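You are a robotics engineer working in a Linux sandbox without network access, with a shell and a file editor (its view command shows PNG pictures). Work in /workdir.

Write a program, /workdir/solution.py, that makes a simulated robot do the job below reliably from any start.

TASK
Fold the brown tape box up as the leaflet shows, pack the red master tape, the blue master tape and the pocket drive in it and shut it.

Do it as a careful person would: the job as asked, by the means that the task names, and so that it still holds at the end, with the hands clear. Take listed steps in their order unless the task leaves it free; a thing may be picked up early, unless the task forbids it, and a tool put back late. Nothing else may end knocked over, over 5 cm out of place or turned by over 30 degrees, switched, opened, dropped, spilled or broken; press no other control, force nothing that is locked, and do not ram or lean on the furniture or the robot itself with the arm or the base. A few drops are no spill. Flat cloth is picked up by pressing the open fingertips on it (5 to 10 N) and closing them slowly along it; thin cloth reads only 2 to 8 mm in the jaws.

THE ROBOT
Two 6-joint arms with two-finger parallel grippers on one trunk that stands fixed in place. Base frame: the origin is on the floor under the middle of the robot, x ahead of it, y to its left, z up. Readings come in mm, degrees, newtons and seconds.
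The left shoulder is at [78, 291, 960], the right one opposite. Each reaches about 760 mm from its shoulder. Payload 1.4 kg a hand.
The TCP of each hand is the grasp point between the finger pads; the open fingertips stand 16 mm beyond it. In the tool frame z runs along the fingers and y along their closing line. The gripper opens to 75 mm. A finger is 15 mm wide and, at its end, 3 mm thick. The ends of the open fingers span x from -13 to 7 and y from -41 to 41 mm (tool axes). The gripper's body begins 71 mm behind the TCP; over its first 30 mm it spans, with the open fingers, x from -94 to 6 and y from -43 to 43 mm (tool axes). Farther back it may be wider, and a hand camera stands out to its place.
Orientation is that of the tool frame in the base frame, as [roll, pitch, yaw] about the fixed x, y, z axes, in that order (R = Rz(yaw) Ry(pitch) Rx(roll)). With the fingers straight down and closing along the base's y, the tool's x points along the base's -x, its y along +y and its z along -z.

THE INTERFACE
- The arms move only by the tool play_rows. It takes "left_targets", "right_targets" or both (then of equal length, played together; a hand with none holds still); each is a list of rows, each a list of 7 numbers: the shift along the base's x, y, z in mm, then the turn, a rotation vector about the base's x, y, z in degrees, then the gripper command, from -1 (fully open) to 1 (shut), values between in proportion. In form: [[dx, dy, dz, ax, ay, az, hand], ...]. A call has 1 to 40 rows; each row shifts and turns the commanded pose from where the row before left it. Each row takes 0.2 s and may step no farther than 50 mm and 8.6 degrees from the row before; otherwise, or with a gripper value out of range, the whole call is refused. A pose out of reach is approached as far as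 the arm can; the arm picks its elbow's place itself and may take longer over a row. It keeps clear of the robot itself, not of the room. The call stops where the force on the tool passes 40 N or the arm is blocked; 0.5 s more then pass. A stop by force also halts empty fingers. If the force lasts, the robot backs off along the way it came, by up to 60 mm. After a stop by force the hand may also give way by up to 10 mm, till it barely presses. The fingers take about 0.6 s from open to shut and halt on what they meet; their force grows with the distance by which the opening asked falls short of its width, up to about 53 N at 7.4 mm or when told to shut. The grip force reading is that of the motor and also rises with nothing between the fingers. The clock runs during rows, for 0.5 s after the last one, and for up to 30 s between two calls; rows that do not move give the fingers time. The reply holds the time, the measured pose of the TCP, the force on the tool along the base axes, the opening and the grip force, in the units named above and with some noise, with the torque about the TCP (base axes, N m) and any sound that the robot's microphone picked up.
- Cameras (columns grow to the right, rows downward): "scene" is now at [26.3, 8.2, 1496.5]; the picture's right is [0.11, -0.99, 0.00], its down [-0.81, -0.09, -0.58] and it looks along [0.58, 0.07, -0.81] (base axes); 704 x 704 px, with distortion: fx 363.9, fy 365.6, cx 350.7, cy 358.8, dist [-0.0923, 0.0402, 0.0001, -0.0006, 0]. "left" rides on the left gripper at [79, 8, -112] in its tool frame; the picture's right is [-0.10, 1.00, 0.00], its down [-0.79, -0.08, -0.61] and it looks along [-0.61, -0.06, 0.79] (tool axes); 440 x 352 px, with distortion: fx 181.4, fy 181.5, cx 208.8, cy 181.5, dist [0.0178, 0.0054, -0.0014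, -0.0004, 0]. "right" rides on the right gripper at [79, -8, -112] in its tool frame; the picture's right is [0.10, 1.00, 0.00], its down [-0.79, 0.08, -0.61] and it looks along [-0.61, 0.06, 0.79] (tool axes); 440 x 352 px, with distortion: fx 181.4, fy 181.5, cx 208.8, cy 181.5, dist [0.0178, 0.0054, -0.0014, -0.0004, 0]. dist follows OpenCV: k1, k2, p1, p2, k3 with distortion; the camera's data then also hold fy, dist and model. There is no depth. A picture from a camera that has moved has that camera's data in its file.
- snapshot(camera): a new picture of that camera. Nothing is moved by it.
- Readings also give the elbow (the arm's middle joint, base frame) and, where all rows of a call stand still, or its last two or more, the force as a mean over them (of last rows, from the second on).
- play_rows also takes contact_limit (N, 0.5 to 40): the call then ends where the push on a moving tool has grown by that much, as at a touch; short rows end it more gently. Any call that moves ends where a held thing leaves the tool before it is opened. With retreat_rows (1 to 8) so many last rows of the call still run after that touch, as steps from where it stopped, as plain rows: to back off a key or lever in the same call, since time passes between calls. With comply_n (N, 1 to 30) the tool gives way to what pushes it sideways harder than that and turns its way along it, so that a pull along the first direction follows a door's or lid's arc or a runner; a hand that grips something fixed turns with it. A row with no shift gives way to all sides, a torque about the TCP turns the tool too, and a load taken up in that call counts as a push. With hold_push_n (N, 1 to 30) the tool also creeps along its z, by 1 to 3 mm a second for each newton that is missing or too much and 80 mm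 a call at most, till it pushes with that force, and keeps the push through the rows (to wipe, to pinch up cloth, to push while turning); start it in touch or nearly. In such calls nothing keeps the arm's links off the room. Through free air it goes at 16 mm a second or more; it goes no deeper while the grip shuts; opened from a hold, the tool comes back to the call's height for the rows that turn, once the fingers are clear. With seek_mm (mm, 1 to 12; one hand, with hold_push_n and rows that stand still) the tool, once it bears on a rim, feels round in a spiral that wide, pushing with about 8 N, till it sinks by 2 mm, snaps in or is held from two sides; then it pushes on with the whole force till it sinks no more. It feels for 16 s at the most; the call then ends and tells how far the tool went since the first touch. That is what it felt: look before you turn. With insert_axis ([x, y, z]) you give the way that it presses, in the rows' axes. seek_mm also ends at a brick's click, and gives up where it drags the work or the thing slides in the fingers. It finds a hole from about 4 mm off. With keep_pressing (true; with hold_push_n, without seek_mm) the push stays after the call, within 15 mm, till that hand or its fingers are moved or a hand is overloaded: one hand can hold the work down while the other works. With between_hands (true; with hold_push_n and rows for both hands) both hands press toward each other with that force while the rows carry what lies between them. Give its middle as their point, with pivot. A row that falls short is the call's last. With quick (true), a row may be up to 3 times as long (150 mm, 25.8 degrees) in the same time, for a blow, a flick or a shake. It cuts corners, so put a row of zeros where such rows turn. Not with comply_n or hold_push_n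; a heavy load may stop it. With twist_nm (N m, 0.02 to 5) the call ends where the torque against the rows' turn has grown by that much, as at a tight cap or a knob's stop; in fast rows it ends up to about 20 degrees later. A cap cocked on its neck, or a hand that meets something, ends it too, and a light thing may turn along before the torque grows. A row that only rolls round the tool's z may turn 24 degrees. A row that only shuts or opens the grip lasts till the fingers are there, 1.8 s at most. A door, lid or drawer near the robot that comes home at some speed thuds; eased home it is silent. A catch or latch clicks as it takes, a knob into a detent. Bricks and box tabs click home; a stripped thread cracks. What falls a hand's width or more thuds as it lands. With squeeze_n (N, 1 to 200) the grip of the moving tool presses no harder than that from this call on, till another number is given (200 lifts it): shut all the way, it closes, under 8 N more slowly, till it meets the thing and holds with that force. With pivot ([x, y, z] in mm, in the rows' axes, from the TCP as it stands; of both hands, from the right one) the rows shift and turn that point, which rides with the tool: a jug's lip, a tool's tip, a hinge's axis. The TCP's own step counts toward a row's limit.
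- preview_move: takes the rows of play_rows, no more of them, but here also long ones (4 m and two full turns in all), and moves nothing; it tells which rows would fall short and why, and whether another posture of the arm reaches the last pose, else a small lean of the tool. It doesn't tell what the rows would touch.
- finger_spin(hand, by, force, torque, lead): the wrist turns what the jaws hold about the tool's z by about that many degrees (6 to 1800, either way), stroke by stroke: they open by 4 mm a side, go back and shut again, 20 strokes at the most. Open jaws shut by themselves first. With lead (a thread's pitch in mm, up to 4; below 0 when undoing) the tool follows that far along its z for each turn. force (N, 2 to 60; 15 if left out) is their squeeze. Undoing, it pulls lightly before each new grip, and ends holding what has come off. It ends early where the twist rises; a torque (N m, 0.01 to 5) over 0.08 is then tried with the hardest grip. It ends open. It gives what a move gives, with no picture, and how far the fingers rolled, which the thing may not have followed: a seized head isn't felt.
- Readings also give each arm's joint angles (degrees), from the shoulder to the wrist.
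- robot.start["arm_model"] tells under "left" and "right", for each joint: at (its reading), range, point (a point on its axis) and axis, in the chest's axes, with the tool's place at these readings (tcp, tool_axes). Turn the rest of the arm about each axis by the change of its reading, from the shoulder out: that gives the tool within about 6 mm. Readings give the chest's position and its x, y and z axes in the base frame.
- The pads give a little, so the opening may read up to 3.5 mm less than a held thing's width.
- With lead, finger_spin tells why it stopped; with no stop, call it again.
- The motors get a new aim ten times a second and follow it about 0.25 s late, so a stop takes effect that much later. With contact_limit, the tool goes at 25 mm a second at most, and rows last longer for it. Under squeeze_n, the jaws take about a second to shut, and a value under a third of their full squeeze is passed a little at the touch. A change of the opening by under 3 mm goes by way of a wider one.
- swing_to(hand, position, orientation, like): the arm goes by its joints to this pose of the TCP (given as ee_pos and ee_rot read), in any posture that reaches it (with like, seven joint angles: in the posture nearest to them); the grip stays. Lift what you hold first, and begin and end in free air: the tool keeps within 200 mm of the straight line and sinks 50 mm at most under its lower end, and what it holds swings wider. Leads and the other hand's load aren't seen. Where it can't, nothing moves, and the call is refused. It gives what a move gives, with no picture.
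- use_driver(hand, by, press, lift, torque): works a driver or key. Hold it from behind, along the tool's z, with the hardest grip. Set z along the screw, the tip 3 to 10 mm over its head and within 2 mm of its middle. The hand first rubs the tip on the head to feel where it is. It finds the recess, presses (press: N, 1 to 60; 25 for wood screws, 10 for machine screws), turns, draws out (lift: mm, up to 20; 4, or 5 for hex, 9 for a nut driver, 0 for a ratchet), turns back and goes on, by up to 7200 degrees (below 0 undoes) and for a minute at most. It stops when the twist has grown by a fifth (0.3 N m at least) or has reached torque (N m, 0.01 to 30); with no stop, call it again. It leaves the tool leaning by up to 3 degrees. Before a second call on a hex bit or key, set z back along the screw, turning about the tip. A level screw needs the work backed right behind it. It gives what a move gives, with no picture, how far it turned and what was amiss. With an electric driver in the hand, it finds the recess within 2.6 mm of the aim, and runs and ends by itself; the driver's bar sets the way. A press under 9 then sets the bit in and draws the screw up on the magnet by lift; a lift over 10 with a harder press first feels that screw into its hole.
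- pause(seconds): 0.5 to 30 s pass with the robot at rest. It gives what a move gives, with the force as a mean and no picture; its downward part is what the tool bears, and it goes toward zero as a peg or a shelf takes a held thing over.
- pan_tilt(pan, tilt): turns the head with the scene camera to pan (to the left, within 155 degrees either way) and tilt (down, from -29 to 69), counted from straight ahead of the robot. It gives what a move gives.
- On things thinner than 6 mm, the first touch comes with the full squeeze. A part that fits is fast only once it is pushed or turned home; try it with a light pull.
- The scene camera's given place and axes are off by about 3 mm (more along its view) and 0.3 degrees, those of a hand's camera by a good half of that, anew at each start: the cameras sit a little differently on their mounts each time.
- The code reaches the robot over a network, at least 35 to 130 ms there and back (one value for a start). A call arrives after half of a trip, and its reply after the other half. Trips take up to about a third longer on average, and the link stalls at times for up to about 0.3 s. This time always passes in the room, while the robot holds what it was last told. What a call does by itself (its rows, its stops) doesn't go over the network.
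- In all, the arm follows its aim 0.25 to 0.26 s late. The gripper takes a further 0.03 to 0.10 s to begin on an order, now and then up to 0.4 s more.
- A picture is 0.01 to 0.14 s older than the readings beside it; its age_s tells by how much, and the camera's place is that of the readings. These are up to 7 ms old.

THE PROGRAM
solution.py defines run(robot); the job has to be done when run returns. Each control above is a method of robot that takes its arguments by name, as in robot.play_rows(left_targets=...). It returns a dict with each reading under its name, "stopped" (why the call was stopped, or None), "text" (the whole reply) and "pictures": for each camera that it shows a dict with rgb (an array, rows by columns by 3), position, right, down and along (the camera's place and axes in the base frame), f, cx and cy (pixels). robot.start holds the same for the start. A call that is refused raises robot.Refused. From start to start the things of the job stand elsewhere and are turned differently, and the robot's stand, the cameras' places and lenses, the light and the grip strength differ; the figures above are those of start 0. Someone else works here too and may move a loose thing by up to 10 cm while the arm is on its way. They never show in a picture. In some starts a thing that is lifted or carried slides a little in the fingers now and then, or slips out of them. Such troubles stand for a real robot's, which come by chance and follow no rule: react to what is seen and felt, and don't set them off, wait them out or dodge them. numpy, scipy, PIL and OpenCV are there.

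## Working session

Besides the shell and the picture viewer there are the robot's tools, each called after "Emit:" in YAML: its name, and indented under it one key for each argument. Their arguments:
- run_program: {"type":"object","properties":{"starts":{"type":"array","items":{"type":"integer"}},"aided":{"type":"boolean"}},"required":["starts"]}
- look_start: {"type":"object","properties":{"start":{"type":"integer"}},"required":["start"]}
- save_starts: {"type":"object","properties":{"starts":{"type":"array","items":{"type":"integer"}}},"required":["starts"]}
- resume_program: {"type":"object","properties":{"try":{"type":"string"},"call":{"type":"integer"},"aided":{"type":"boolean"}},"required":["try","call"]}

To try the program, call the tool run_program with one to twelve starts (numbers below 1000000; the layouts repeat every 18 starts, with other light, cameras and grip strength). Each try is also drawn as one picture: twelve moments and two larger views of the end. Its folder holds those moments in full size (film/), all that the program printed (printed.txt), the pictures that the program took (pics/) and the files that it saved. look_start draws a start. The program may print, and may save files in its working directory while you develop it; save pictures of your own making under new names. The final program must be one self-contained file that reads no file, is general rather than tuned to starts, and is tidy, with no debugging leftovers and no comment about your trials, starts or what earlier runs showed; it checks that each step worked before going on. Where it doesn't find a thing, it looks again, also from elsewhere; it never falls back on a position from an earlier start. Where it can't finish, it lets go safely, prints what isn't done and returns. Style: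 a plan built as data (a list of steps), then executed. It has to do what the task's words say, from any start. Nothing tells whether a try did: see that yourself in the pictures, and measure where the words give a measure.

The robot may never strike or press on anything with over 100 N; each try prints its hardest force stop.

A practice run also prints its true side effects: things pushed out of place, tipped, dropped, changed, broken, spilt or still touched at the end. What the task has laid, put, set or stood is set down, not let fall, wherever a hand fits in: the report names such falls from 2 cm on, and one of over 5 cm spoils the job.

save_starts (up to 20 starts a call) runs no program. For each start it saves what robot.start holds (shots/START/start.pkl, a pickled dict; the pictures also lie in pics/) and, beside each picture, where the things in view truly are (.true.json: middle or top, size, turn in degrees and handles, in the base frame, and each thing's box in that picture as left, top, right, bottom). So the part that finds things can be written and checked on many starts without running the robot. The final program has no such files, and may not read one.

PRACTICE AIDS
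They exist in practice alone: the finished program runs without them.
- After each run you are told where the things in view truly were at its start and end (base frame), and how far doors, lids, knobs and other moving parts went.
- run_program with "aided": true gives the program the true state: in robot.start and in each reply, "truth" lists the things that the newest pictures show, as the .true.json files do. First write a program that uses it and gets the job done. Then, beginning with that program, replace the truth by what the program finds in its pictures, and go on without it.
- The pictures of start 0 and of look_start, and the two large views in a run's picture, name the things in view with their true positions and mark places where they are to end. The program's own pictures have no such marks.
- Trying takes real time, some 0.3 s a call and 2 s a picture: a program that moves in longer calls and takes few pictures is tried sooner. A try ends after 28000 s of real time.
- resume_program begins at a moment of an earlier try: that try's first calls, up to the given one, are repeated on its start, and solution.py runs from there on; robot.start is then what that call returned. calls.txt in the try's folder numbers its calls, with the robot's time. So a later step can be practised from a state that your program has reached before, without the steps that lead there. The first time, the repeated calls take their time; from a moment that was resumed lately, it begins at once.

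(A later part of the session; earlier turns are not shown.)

```bash
cd /workdir; cat src/p1_core.py src/p2_rig.py
```

```text
import contextlib
import copy
import itertools
import re

import numpy as np
import cv2
from scipy.ndimage import map_coordinates
from scipy.spatial import ConvexHull
from scipy.spatial.transform import Rotation

X, Y, Z = np.eye(3)
HANDS = ("left", "right")


def vec(*values):
    return np.array(values, float)


def unit(v):
    v = np.asarray(v, float)
    return v / (np.linalg.norm(v) + 1e-12)


def turn(rotvec):
    """Rotation matrix of a rotation vector in degrees."""
    return cv2.Rodrigues(np.radians(np.asarray(rotvec, float)))[0]


def turn_of(matrix):
    """Rotation vector, in degrees, of a rotation matrix."""
    return Rotation.from_matrix(matrix).as_rotvec(degrees=True)


def rx(a):
    return turn(X * a)


def ry(a):
    return turn(Y * a)


def rz(a):
    return turn(Z * a)


def sind(a):
    return np.sin(np.radians(a))


def cosd(a):
    return np.cos(np.radians(a))


def atan2d(y, x):
    return np.degrees(np.arctan2(y, x))


def wrap(a, period=360.0):
    return (a + period / 2) % period - period / 2


DOWN = np.diag([-1.0, 1.0, -1.0])


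# ---------------------------------------------------------------- arm kinematics

SHOULDER_OUT, UPPER_ARM, FOREARM, ELBOW_BEND, WRIST = 20.0, 264.0, 252.2, 13.76, 74.0
TCP_FROM_WRIST = vec(44.0, 0, 166.3)
JOINT_LOW = vec(-100, -60, 24, -84.5, 6, -114.5)
JOINT_HIGH = vec(100, 112, 168, 84.5, 174, 114.5)


def side_of(hand):
    return 1.0 if hand == "left" else -1.0


def shoulder(hand):
    return vec(60, 300 * side_of(hand), 960)


def forward(hand, q):
    """TCP, tool axes, and a point and the axis of each joint."""
    s = side_of(hand)
    plane = rz(-s * q[0])
    p2 = shoulder(hand) + plane @ X * SHOULDER_OUT
    along = lambda a: plane @ vec(sind(a), 0, cosd(a))
    p3 = p2 + UPPER_ARM * along(q[1])
    p4 = p3 + FOREARM * along(q[1] + q[2] - ELBOW_BEND)
    pitch = q[1] + q[2] + q[3]
    p5 = p4 + WRIST * along(pitch)
    wrist = plane @ ry(pitch)
    R = wrist @ rx(s * (90 - q[4])) @ rz(-s * q[5])
    axes = [-s * Z, plane @ Y, plane @ Y, plane @ Y, -s * wrist @ X, -s * R @ Z]
    return p5 + R @ TCP_FROM_WRIST, R, np.array([shoulder(hand), p2, p3, p4, p5, p5]), np.array(axes)


def inverse(hand, p, R):
    """Joint angles for a pose, and by how much (mm or degrees) the pose is beyond the limits."""
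    s = side_of(hand)
    w = p - R @ TCP_FROM_WRIST - shoulder(hand)
    azimuth = atan2d(w[1], w[0])
    local = rz(-azimuth) @ R
    pitch = atan2d(local[0, 2], local[2, 2]) % 360
    lean = -np.degrees(np.arcsin(np.clip(local[1, 2], -1, 1)))
    roll = atan2d(local[1, 0], local[1, 1])
    r = np.hypot(w[0], w[1]) - SHOULDER_OUT - WRIST * sind(pitch)
    h = w[2] - WRIST * cosd(pitch)
    d = np.hypot(r, h)
    bend = np.degrees(np.arccos(np.clip((d * d - UPPER_ARM ** 2 - FOREARM ** 2) / (2 * UPPER_ARM * FOREARM), -1, 1)))
    q2 = atan2d(r, h) - atan2d(FOREARM * sind(bend), UPPER_ARM + FOREARM * cosd(bend))
    q3 = bend + ELBOW_BEND
    q = vec(-s * azimuth, q2, q3, wrap(pitch - q2 - q3), 90 - s * lean, -s * roll)
    excess = max(np.max(JOINT_LOW - q), np.max(q - JOINT_HIGH)) + max(0.0, d - UPPER_ARM - FOREARM)
    return q, excess


def nearest_joints(hand, p, R, point):
    """Joint angles that put a point of the tool at p; its orientation gives way at the limits."""
    q, excess = inverse(hand, p - R @ point, R)
    if excess <= 0:
        return q
    q = np.clip(q, JOINT_LOW, JOINT_HIGH)
    for _ in range(25):
        tcp, now, at, axes = forward(hand, q)
        here = tcp + now @ point
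        error = np.r_[p - here, 0.25 * turn_of(R @ now.T)]
        J = np.vstack([np.radians(np.cross(axes, here - at)).T, 0.25 * axes.T])
        free = np.ones(6, bool)
        for _ in range(3):
            step = np.linalg.solve((J * free).T @ (J * free) + 0.02 * np.eye(6), (J * free).T @ error)
            free &= ~(((q <= JOINT_LOW) & (step < 0)) | ((q >= JOINT_HIGH) & (step > 0)))
        step *= free * min(1.0, 10 / (np.abs(step).max() + 1e-9))
        q = np.clip(q + step, JOINT_LOW, JOINT_HIGH)
        if np.abs(step).max() < 0.02:
            break
    return q


def weight_torques(hand, q):
    """Torque of the arm's own weight, in N m, about its three pitch joints."""
    tcp, R, at, axes = forward(hand, q)
    centres = np.array([(at[1] + at[2]) / 2, (at[2] + at[3]) / 2, at[4], tcp + R @ vec(-40, 0, -100)])
    weights = 9.81e-3 * vec(1.2, 0.9, 0.7, 0.9)
    outward = np.cross(axes[1], Z)
    return vec(*[weights[j:] @ ((centres[j:] - at[j + 1]) @ outward) for j in range(3)])


def bent(hand, q, errors):
    """True joint angles for read ones; errors holds six offsets and three compliances."""
    sag = np.zeros(6)
    sag[1:4] = errors[6:9] * weight_torques(hand, q)
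    return q + errors[:6] + sag


def true_pose(hand, q, errors):
    tcp, R, _, _ = forward(hand, bent(hand, q, errors))
    return tcp + errors[9:12], R


def joints_for(hand, p, R, point, errors):
    """Read joint angles at which a point of the tool is truly at p."""
    q = np.clip(inverse(hand, p - R @ point, R)[0], JOINT_LOW, JOINT_HIGH)
    for _ in range(2):
        tcp, axes, _, _ = forward(hand, q)
        true_tcp, true_axes = true_pose(hand, q, errors)
        shift = true_tcp + true_axes @ point - tcp - axes @ point
        q = nearest_joints(hand, p - shift, axes @ true_axes.T @ R, point)
    return q


class Frame:
    """An origin and axes in the base frame."""

    def __init__(self, origin, axes):
        self.origin, self.axes = np.asarray(origin, float), axes

    def at(self, x, y, z=0.0):
        return self.origin + self.axes @ vec(x, y, z)

    def local(self, points):
        return (points - self.origin) @ self.axes

    def world(self, points):
        return points @ self.axes.T + self.origin

    def seen_from(self, other):
        return Frame(other.local(self.origin), other.axes.T @ self.axes)

    def nudged(self, change):
        """Shifted and turned along its own axes."""
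        return Frame(self.at(*change[:3]), self.axes @ turn(change[3:6]))

    def child(self, x, y, yaw):
        return Frame(self.at(x, y), self.axes @ rz(yaw))


# ---------------------------------------------------------------- moving the arms

TABLE = 750.0
OPEN = 75.0
TIP = vec(0, 0, 16)
COMPLIANCE = vec(0.72, 0.72, 0.72, 5.7, 5.7, 5.7)       # degrees per N m
STICTION = vec(0.22, 0.33, 0.33, 0.22, 0.28, 0.3)       # degrees that a joint trails its order
FARTHEST = 96.0                                         # mm that an order may lie beyond the hand
NEAREST = 239.0                                         # the least x to which a low hand is ordered
PARKED = {"left": vec(190, 440, 990), "right": vec(190, -440, 990)}


class Trouble(Exception):
    """A step did not go as planned."""


class Stopped(Trouble):
    """A move ended early; the hands have let go and backed off."""


def fingertip(side, opening):
    """The inner edge of one fingertip in the tool frame; side is the sign of its y."""
    return vec(0, side * opening / 2, 16)


class Goal:
    """Where a point of the tool is to be, the opening ordered, and the forces to exert.

    The joints are soft, so a force is exerted by ordering them beyond the pose by what it bends them.
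    loads lists pairs of a point of the tool and a force along the base axes.
    """

    def __init__(self, place, axes, opening, point=TIP, loads=(), pace=25.0, rows=1):
        self.place, self.axes, self.opening, self.point = np.asarray(place, float), axes, opening, point
        self.force = sum((np.asarray(f, float) for _, f in loads), np.zeros(3))
        self.torque = sum((np.cross(axes @ (at - point), f) for at, f in loads), np.zeros(3))
        self.pace, self.rows = pace, rows

    def but(self, **changes):
        other = copy.copy(self)
        other.__dict__.update(changes)
        return other

    def about(self, point):
        """The same goal, told for another point of the tool."""
        shift = self.axes @ (point - self.point)
        return self.but(place=self.place + shift, point=point, torque=self.torque - np.cross(shift, self.force))

    def eased(self, rows=3):
        return self.but(force=np.zeros(3), torque=np.zeros(3), rows=rows)

    def toward(self, other, share):
        mixed = {name: getattr(self, name) + share * (getattr(other, name) - getattr(self, name))
                 for name in ("place", "opening", "point", "force", "torque")}
        return other.but(axes=turn(share * turn_of(other.axes @ self.axes.T)) @ self.axes, **mixed)


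def bending(hand, q, goal):
    """By how much a goal's loads bend the joints at the angles q."""
    tcp, R, at, axes = forward(hand, q)
    bend = COMPLIANCE * (np.cross(axes, tcp + R @ goal.point - at) @ goal.force + axes @ goal.torque) / 1000
    return bend * min(1.0, FARTHEST / (np.linalg.norm(forward(hand, q + bend)[0] - tcp) + 1e-9))


class Rig:
    """Moves the hands to true poses, given the errors of the arms' readings."""

    def __init__(self, robot):
        self.robot = robot
        self.reading, self.carrying, self.clicks, self.adrift = robot.start, None, 0, set()
        self.head_turns = itertools.cycle([vec(*robot.start["head pan, tilt"]) + way for way in ((-14, -4), (12, 3), (0, 0))])
        self.errors = {hand: np.zeros(12) for hand in HANDS}
        self.ordered, self.wanted, self.drift, self.offset, self.goal = {}, {}, {}, {}, {}
        for hand in HANDS:
            self.restart(hand, min(OPEN, self.width(hand)))

    def restart(self, hand, opening):
        """Takes the measured pose for the ordered one."""
        self.ordered[hand] = self.wanted[hand] = self.joints(hand)
        self.drift[hand], self.offset[hand] = np.zeros((2, 6))
        self.goal[hand] = Goal(self.where(hand), self.pose(hand)[1], opening)

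    def joints(self, hand):
        return np.array(self.reading[hand + "_joint angles"])[[0, 1, 3, 4, 5, 6]]

    def width(self, hand):
        return self.reading[hand + "_grip_width"]

    def laden(self, hand):
        return bool(self.carrying) and hand == "right"

    def force(self, hand):
        return np.array(self.reading[hand + "_contact_force"])

    def pose(self, hand):
        return true_pose(hand, self.joints(hand), self.errors[hand])

    def where(self, hand, point=TIP):
        tcp, axes = self.pose(hand)
        return tcp + axes @ point

    def joints_at(self, hand, goal):
        return joints_for(hand, goal.place, goal.axes, goal.point, self.errors[hand])

    def reaches(self, hand, goal, elbow=0.0):
        """Whether the arm can take a goal's pose with room left in its joints, and more of it in the elbow."""
        q = self.joints_at(hand, goal)
        return bool(np.all(q > JOINT_LOW + 1) and np.all(q < JOINT_HIGH - 1) and q[2] > JOINT_LOW[2] + elbow)

    def exerts(self, hand, goal):
        """Whether the arm can also be ordered as far beyond a goal as its loads ask, clear of the robot's body."""
        q = self.joints_at(hand, goal)
        order = q + bending(hand, q, goal)
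        return (self.reaches(hand, goal, 10) and bool(np.all(order > JOINT_LOW - 2) and np.all(order < JOINT_HIGH + 2))
                and forward(hand, order)[0][0] > NEAREST)

    def order_for(self, hand, goal):
        """The joint angles to order for a goal, allowing for its loads and for friction."""
        q = self.joints_at(hand, goal)
        self.drift[hand] = np.clip(self.drift[hand] + (q - self.wanted[hand]) / 0.6, -1, 1)
        self.wanted[hand] = q
        order = q + bending(hand, q, goal) + STICTION * self.drift[hand] + self.offset[hand]
        return np.clip(order, JOINT_LOW - 0.3, JOINT_HIGH + 0.3)

    def line(self, hand, goals):
        """Goals, one a row, along straight lines through the given ones."""
        steps, last = [], self.goal[hand]
        for goal in goals:
            if np.abs(goal.point - last.point)[[0, 2]].max() > 0.1:
                last = last.about(goal.point)
            turned = np.linalg.norm(turn_of(goal.axes @ last.axes.T))
            moved = np.linalg.norm(goal.place - last.place)
            count = int(np.ceil(max(goal.rows, moved / goal.pace, turned / min(7.0, goal.pace / 2.5)) - 1e-6))
            steps += [last.toward(goal, i / count) for i in range(1, count + 1)]
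            last = goal
        return steps

    def swing(self, hand, goal, height):
        """Goals that rise to a height over the table, turn the wrist the way that it can, and sink to a goal."""
        start = self.goal[hand].eased(1).about(goal.point)
        ends = [g.but(place=vec(*g.place[:2], max(g.place[2], TABLE + height)), pace=40.0) for g in (start, goal)]
        first, last = (self.joints_at(hand, g) for g in ends)
        count = int(np.ceil(max(1, np.linalg.norm(ends[1].place - ends[0].place) / 40, np.abs(last - first)[3:].max() / 7)))
        across = [ends[0].toward(ends[1], i / count).but(
            axes=true_pose(hand, first + (last - first) * i / count, self.errors[hand])[1], pace=45.0, rows=1)
            for i in range(1, count + 1)]
        return ends[:1] * int(ends[0].place[2] > start.place[2] + 1) + across + [goal]

    def orders_for(self, steps):
        """For each row that takes the hands through their steps together: its step, and each hand's joint angles and opening."""
        rows = []
        for i in range(max(map(len, steps.values()))):
            before, parts = dict(self.ordered), 1
            for hand in steps:
                self.goal[hand] = steps[hand][min(i, len(steps[hand]) - 1)]
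                self.ordered[hand] = self.order_for(hand, self.goal[hand])
                (a, A), (b, B) = (forward(hand, q[hand])[:2] for q in (before, self.ordered))
                parts = max(parts, int(np.ceil(max(np.linalg.norm(b - a) / 48, np.linalg.norm(turn_of(B @ A.T)) / 8.3))))
            rows += [(i, {hand: (before[hand] + (self.ordered[hand] - before[hand]) * part / parts, self.goal[hand].opening)
                          for hand in steps}) for part in range(1, parts + 1)]
        return rows

    def play(self, steps, squeeze):
        """Plays steps; after an early end it gives the reason and the steps that are left."""
        poses = {hand: forward(hand, self.ordered[hand])[:2] for hand in steps}
        rows = self.orders_for(steps)
        for first in range(0, len(rows), 40):
            chunk, options = rows[first:first + 40], {} if squeeze is None else {"squeeze_n": squeeze}
            for _, orders in chunk:
                for hand, (q, opening) in orders.items():
                    (a, A), (b, B) = poses[hand], forward(hand, q)[:2]
                    grip, poses[hand] = np.clip(1 - 2 * opening / OPEN, -1, 1), (b, B)
                    options.setdefault(hand + "_targets", []).append(np.r_[b - a, turn_of(B @ A.T), grip].tolist())
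            self.reading = self.robot.play_rows(**options)
            self.clicks += str(self.reading.get("heard")).count("click")
            why = self.reading["stopped"] or next((text for key, text in self.reading.items() if "reach" in key and text), None)
            if why:
                self.adrift.update(HANDS)
                number = re.search(r"row (\d+)", str(why))
                step, orders = chunk[min(int(number[1]), len(chunk)) - 1 if number else 0]
                self.ordered.update({hand: self.joints(hand) for hand in HANDS} if self.reading["stopped"] else
                                    {hand: q for hand, (q, _) in orders.items()})
                return str(why), {hand: steps.get(hand, [])[step:] or [self.goal[hand]] for hand in HANDS}
        return None, None

    def move(self, squeeze=None, **ways):
        """Takes the hands through their lists of goals, together.

        Card that leaves the jaws is no reason to stop, and a hand that presses on something is meant to be blocked.
        """
        steps = {hand: self.line(hand, goals) for hand, goals in ways.items()}
        for _ in range(4):
            why, steps = self.play(steps, squeeze)
            if not why:
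                return
            pressing = any(np.linalg.norm(left[0].force) > 6.5 for left in steps.values())
            say('  (%s)' % why[30:60].strip())  # DEV
            if "blocked" in why and pressing:
                if max(map(len, steps.values())) == 1:
                    return
            elif self.carrying or "left the tool" not in why:
                break
        self.back_off()
        raise Stopped("a move was stopped: " + why)

    def back_off(self):
        """Lets go of the box, about the lower fingertip, draws the hands back and orders their poses anew."""
        for hand in HANDS:
            if self.where(hand)[2] < TABLE + 62:
                axes, width, wide = self.pose(hand)[1], self.width(hand), self.width(hand) > 11
                lower, opening = -np.sign(axes[2, 1]), OPEN if wide else 26
                here = Goal(self.where(hand, fingertip(lower, width)), axes, 0 if self.laden(hand) else width, fingertip(lower, width))
                loose = here if self.laden(hand) else here.but(opening=opening, point=fingertip(lower, opening))
                back = loose.but(place=here.place + 66 * (Z if wide else unit(Z - 2 * axes[:, 2])), pace=14.0)
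                self.goal[hand] = here
                self.play({hand: self.line(hand, [loose.but(rows=5), back, back.but(rows=2)])}, 200)
        for hand in HANDS:
            tcp, axes, _, _ = forward(hand, np.clip(self.joints(hand), JOINT_LOW + 3, JOINT_HIGH - 3))
            self.anchor(hand, inverse(hand, vec(max(tcp[0], NEAREST + 6), tcp[1], tcp[2] + 8), axes)[0])
            ordered = self.ordered[hand]
            self.restart(hand, self.goal[hand].opening)
            self.ordered[hand] = ordered
        if self.width("right") < 30:
            self.carrying = None

    def anchor(self, hand, q):
        """Orders joint angles outright: rows only shift the order, and an early end leaves that uncertain."""
        tcp, axes, _, _ = forward(hand, q)
        try:
            self.reading = self.robot.swing_to(hand=hand, position=tcp.tolist(), like=np.insert(q, 2, 0).tolist(),
                                               orientation=Rotation.from_matrix(axes).as_euler("xyz", degrees=True).tolist())
        except self.robot.Refused:
            say('  anchor refused', hand)  # DEV
            return
        self.ordered[hand] = q
        self.adrift.discard(hand)

    def go(self, hand, *goals, squeeze=None):
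        self.move(squeeze, **{hand: goals})

    def aim(self, hand, *goals, squeeze=None):
        """Goes through goals in free air, then adds to the coming orders what the joints trail by."""
        self.go(hand, *goals, squeeze=squeeze)
        say('  aim', hand[0], (self.goal[hand].place - self.where(hand, self.goal[hand].point)).round()) if AIMS else 0  # DEV
        self.offset[hand] = np.clip(self.offset[hand] + self.wanted[hand] - self.joints(hand), -1.2, 1.2)

    def travel(self, height=90.0, **goals):
        self.offset.update({hand: np.zeros(6) for hand in goals})
        self.move(200, **{hand: self.swing(hand, goal, height) for hand, goal in goals.items()})
        for hand in goals:
            if hand in self.adrift and not self.laden(hand):
                self.anchor(hand, np.clip(self.ordered[hand], JOINT_LOW + 1, JOINT_HIGH - 1))

    def wait(self, seconds):
        self.reading = self.robot.pause(seconds=seconds)

    def turn_head(self):
        pan, tilt = next(self.head_turns)
        self.reading = self.robot.pan_tilt(pan=float(pan), tilt=float(min(tilt, 69)))

    def park(self, *hands):
        self.travel(130.0, **{hand: Goal(PARKED[hand], DOWN, 0 if self.laden(hand) else OPEN) for hand in hands})
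```

```bash
cd /workdir; cat src/p3_box.py src/p5_job.py
```

```text
# ---------------------------------------------------------------- the box

CARD = 3.0


def mirrored(half):
    return half + [(-x, y) for x, y in half[::-1]]


def box_panels():
    """For each panel of the flat blank: its parent, a point and the axis of its crease, and its outline.

    The box's x runs across it, away from the robot; its y runs from the front wall to the lid.
    """
    panels = {}

    def add(name, parent, pivot, axis, outline):
        panels[name] = (parent, vec(*pivot, 0), vec(*axis, 0), np.array([(x, y, 0.0) for x, y in outline]))

    add("base", None, (0, 0), (1, 0), mirrored([(91.5, -97), (91.5, 96)]))
    add("front wall", "base", (0, -97), (-1, 0), mirrored([(93, -148), (93, -97)]))
    add("wall top", "front wall", (0, -148), (-1, 0), mirrored([(90, -154.5), (90, -148)]))
    add("inner wall", "wall top", (0, -154.5), (-1, 0),
        mirrored([(32, -204.5), (33, -207.5), (67, -207.5), (68, -204.5), (87, -204.5), (89.5, -154.5)]))
    add("back wall", "base", (0, 96), (1, 0), mirrored([(92, 96), (92, 147)]))
    add("lid", "back wall", (0, 147), (1, 0), mirrored([(87.5, 147), (87.5, 331)]))
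    add("flap", "lid", (0, 331), (1, 0), mirrored([(82, 331), (71, 371)]))
    for s, name in ((1, "far"), (-1, "near")):
        def sided(outline):
            return [(s * x, y) for x, y in outline][::s]
        add(name + " side", "base", (s * 91.5, 0), (0, -s), sided([(91.5, -93.5), (143, -93.5), (143, 93), (91.5, 93)]))
        add(name + " front ear", name + " side", (0, -93.5), (-1, 0),
            sided([(94.5, -154), (131.5, -154), (141.5, -134), (141.5, -93.5), (94.5, -93.5)]))
        add(name + " back ear", name + " side", (0, 93), (1, 0),
            sided([(94.5, 93), (141.1, 93), (141.1, 131.5), (131.3, 151), (94.5, 151)]))
        add(name + " wing", "lid", (s * 86.5, 0), (0, -s),
            sided([(86.5, 151), (104, 160), (119, 178), (130, 199), (130, 306), (86.5, 323)]))
    return panels


PANELS = box_panels()
CREASES = [name for name in PANELS if name != "base"]


def placed_panels(angles):
    """The frame of each panel's middle plane in the box's frame, for the angles of the creases."""
    frames = {"base": Frame(Z * CARD / 2, np.eye(3))}
    for name, angle in zip(CREASES, angles):
        parent, pivot, axis, _ = PANELS[name]
        bend, above = turn(axis * angle), frames[parent]
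        frames[name] = Frame(above.origin + above.axes @ (pivot - bend @ pivot), above.axes @ bend)
    return frames


def rim_points(name, step=6.0):
    """Points along a panel's outline, its direction at each, and whether they lie on the panel's crease."""
    parent, pivot, axis, outline = PANELS[name]
    points, directions = [], []
    for a, b in zip(outline, np.roll(outline, -1, 0)):
        length = np.linalg.norm(b - a)
        count = int(length / step)
        points += [a + (b - a) * (i + 0.5) / count for i in range(count)]
        directions += [(b - a) / length] * count
    return np.array(points), np.array(directions), np.linalg.norm(np.cross(points - pivot, axis), axis=1) < 0.1 * bool(parent)


def slab(name):
    """The planes that bound a panel, without its tabs."""
    corners = np.maximum(PANELS[name][3], vec(-999, -204.5, 0))
    return np.unique(ConvexHull(np.vstack([corners + Z * CARD / 2, corners - Z * CARD / 2])).equations.round(6), axis=0)


RIMS = {name: rim_points(name) for name in PANELS}
SLABS = {name: slab(name) for name in PANELS}


def first_met(frames, eye, points):
    """The index of the first panel that the ray from an eye through each point meets; one past the last for none."""
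    depths = np.full((len(frames) + 1, len(points)), 1e6)
    for depth, (name, frame) in zip(depths, frames.items()):
        planes = SLABS[name]
        rate = (points - eye) @ frame.axes @ planes[:, :3].T + 1e-9
        crossing = -(planes[:, :3] @ frame.local(eye) + planes[:, 3]) / rate
        enter, leave = np.where(rate < 0, crossing, 0).max(1), np.where(rate > 0, crossing, np.inf).min(1)
        depth[:] = np.where(enter < leave, enter, np.inf)
    return depths.argmin(0)


def on_table(pose):
    return Frame(vec(*pose[:2], TABLE), rz(pose[2]))


# ---------------------------------------------------------------- what is known of the scene

class Job:
    """The robot, and where the box and the things are."""

    def __init__(self, robot):
        self.rig = Rig(robot)
        self.eyes = Eyes(self.rig)
        self.items, self.packed, self.desk_edge, self.guesses = {}, [], None, [{}]
        self.misled = {name: [] for name in ITEMS}

    @property
    def box(self):
        return self.eyes.box

    def expect(self, *guesses):
        """The box is about to be worked on; its creases will be at one of these guesses when it is next seen."""
        self.guesses = list(guesses)
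        self.eyes.moved()

    def see(self, camera, find, doubts):
        """Brings the box's pose, its creases and the arm's errors up to date with a camera's picture."""
        view = self.eyes.take(camera)
        for amount in doubts:
            self.eyes.doubt(amount, camera)
            found = find(view, self.guesses)
            check(self, view, found, self.guesses, 'overview' * (find == self.eyes.locate))  # DEV
            if found:
                self.guesses = [{}]
                return view
        raise Trouble("the box is not to be seen by the %s camera" % camera)

    def look(self, camera):
        self.see(camera, self.eyes.fit, (0.2, 1.0))

    def overview(self):
        """Finds the box with the head's camera, the hands out of the way; where that fails, the head turns and looks again."""
        self.rig.park(*HANDS)
        for doubts in ((0.3, 1.0, 2.0), (0.3,)):
            with contextlib.suppress(Trouble):
                return self.see("scene", self.eyes.locate, doubts)
            self.rig.turn_head()
        return self.see("scene", self.eyes.locate, (0.3,))

    def find_items(self):
        """Finds the things that lie on the desk; a faint match is taken only when other views show no better one."""
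        names = [name for name in ITEMS if name not in self.packed and name != self.rig.carrying]
        for least in (0.3, 0.3, 0.2):
            view = self.overview()
            found = self.eyes.items(view, names, self.items, self.misled)
            [check_item(self, view, name, *found[name]) for name in names]  # DEV
            unseen = [name for name in names if found[name][0] < least]
            if not unseen:
                self.items.update({name: pose for name, (_, pose) in found.items()})
                return
            self.rig.turn_head()
        raise Trouble("the %s is not to be seen" % unseen[0])

    def approach(self, hand, aim, height=75.0, from_above=False):
        """Takes a hand to the goal that aim gives, and looks, until the box is seen where it was taken to be."""
        for _ in range(3):
            goal, guesses = aim(), self.guesses
            self.rig.travel(height, **{hand: goal})
            if from_above:
                with contextlib.suppress(Trouble):
                    self.look("scene")
                self.guesses = guesses
            self.look(hand)
            if np.linalg.norm(aim().place - goal.place) < 15:
                return
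        raise Trouble("the box does not keep still")

    def station(self, purpose):
        """The pose of the box at which the hands reach what they have to, with the box well on the desk.

        To get behind the lid the left arm swings wide, so the box then lies to the right, away from the room's side wall.
        """
        edge = self.desk_edge
        near = max(310, edge + 16)
        return vec(*{"far side": (max(395, edge + 60), 140, 18),
                     "near side": (near + 80, 130, 22),
                     "walls": (max(402, edge + 60), 128, 12 if edge < 175 else 6 if edge < 275 else 0),
                     "far wing": (max(388, edge + 80), 20, 8),
                     "near wing": (near + 138, 5, 12),
                     "flap": (max(410, edge + 90), 10, 4),
                     "packing": (max(400, edge + 70), 15, 0),
                     "lid": (max(398, edge + 68), -62, 0)}[purpose])


def survey(job):
    """Finds the desk and the box, and learns the arms' errors from the hands' views of the blank."""
    job.desk_edge = job.eyes.desk_edge(job.overview())
    say('desk', job.desk_edge)  # DEV
    for height, spin in ((140, 0), (100, 80)):
        job.rig.travel(**{hand: Goal(vec(340, y, TABLE + height), rz(-side_of(hand) * spin) @ DOWN, OPEN)
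                          for hand, y in (("left", 230), ("right", -70))})
        for hand in HANDS:
            job.look(hand)
    job.overview()
    job.eyes.trust_head()


# ---------------------------------------------------------------- pressing and sliding

def press_down(goal, force):
    """Sinks gently from above a goal and builds up a push."""
    return [goal.but(place=goal.place + 12 * Z, pace=16.0), goal.but(pace=6.0), goal.but(force=-force * Z, rows=4)]


def lift_off(rig, hand, height=30.0):
    goal = rig.goal[hand].eased()
    rig.go(hand, goal, goal.but(place=goal.place + 8 * Z, rows=1), goal.but(place=goal.place + height * Z, rows=1, pace=25.0))


def slide(rig, hand, goal, shift, push, grip):
    """Presses the fingertips on a flat thing and drags it along; grip is the share of the push that friction takes."""
    pulling = goal.but(force=push * (grip * unit(shift) - Z), rows=2)
    end = pulling.but(place=goal.place + shift, pace=9.0)
    rig.go(hand, *press_down(goal, push), pulling, end, end.but(rows=2))
    tell(JOB, hand, 'slid', Frame(vec(0, 0, TABLE), np.eye(3)))  # DEV
    rig.go(hand, end.but(place=vec(*rig.where(hand)[:2], goal.place[2]), force=-push * Z, rows=2))
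    lift_off(rig, hand)


def fingertips_on(rig, hand, spot, elbow):
    """The shut fingertips on a spot, the hand leaning as far as it has to in order to reach it."""
    outward = atan2d(*(spot - shoulder(hand))[1::-1])
    leaning = [Goal(spot, rz(outward) @ ry(-lean) @ rz(-90 * side_of(hand)) @ DOWN, 0) for lean in range(0, 64, 3)]
    return next((goal for goal in leaning if rig.reaches(hand, goal, elbow)), leaning[-1])


def hold_down(job, hand, y, push, lean):
    """Presses the shut fingertips on the box, the hand leaning away from the other one."""
    goal = lambda height: Goal(job.box.at(0, y, height), job.box.axes @ rx(-side_of(hand) * lean) @ DOWN, 0)
    job.approach(hand, lambda: goal(70))
    job.rig.go(hand, *press_down(goal(1), push))


def bring_box(job, pose, good=lambda: False):
    """Slides the box toward a pose until it is there or otherwise lies well."""
    for _ in range(7):
        if good() or np.all(np.abs(job.eyes.pose - pose) < (9, 14, 3.5)):
            return
        if not shift_box(job, pose) and not drag_box(job, pose):
            return
        job.overview()
        say('  moved', REC.angles())  # DEV
    raise Trouble("the box would not slide into place")


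def shift_box(job, pose):
    """Takes the box by a standing wall and slides it to a pose; says whether there was a wall within reach."""
    rig, eyes = job.rig, job.eyes

    def way(grip):
        _, x, y, spin = grip
        start = eyes.pose
        count = int(max(2, np.linalg.norm(pose[:2] - start[:2]) / 40, abs(pose[2] - start[2]) / 6))
        return [Goal(frame.at(x, y, 30), frame.axes @ rz(spin) @ DOWN, 0, pace=16.0)
                for frame in map(on_table, np.linspace(start, pose, count + 1))]
    grips = [(hand, 0, -94, 0) for hand in HANDS[::-1] if eyes.angle("inner wall") > 75]
    grips += [(hand, side * 92, y, spin) for side, name in ((1, "far side"), (-1, "near side")) if eyes.angle(name) > 70
              for hand in HANDS for y in (30, 0, 55, -40) for spin in (-90, 90)]
    grip = next((grip for grip in grips if all(rig.reaches(grip[0], goal, 8) and goal.place[0] > 255 for goal in way(grip))), None)
    if grip is None:
        return False
    hand, over = grip[0], lambda goal: goal.but(place=goal.place + 45 * Z, opening=40)
    job.approach(hand, lambda: over(way(grip)[0]))
    path = way(grip)
    rig.go(hand, over(path[0]), path[0].but(opening=40), path[0], path[0].but(rows=3), *path[1:], path[-1].but(rows=2))
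    rig.go(hand, path[-1].but(opening=40, rows=2), over(path[-1]))
    eyes.moved(pose, 8.0)
    return True


def drag_box(job, pose):
    """Presses on the base and drags the box, which hardly turns that way, toward a pose; says whether that could help."""
    goal = lambda height: fingertips_on(job.rig, "left", job.box.at(0, 55, height), 25)
    shift = lambda: on_table(pose).at(0, 55) - job.box.at(0, 55)
    if np.linalg.norm(shift()) < 9:
        return False
    job.approach("left", lambda: goal(70))
    slide(job.rig, "left", goal(1), unit(shift()) * min(130.0, np.linalg.norm(shift())), 7.0, 0.55)
    job.eyes.moved(spread=30.0)
    return True
```

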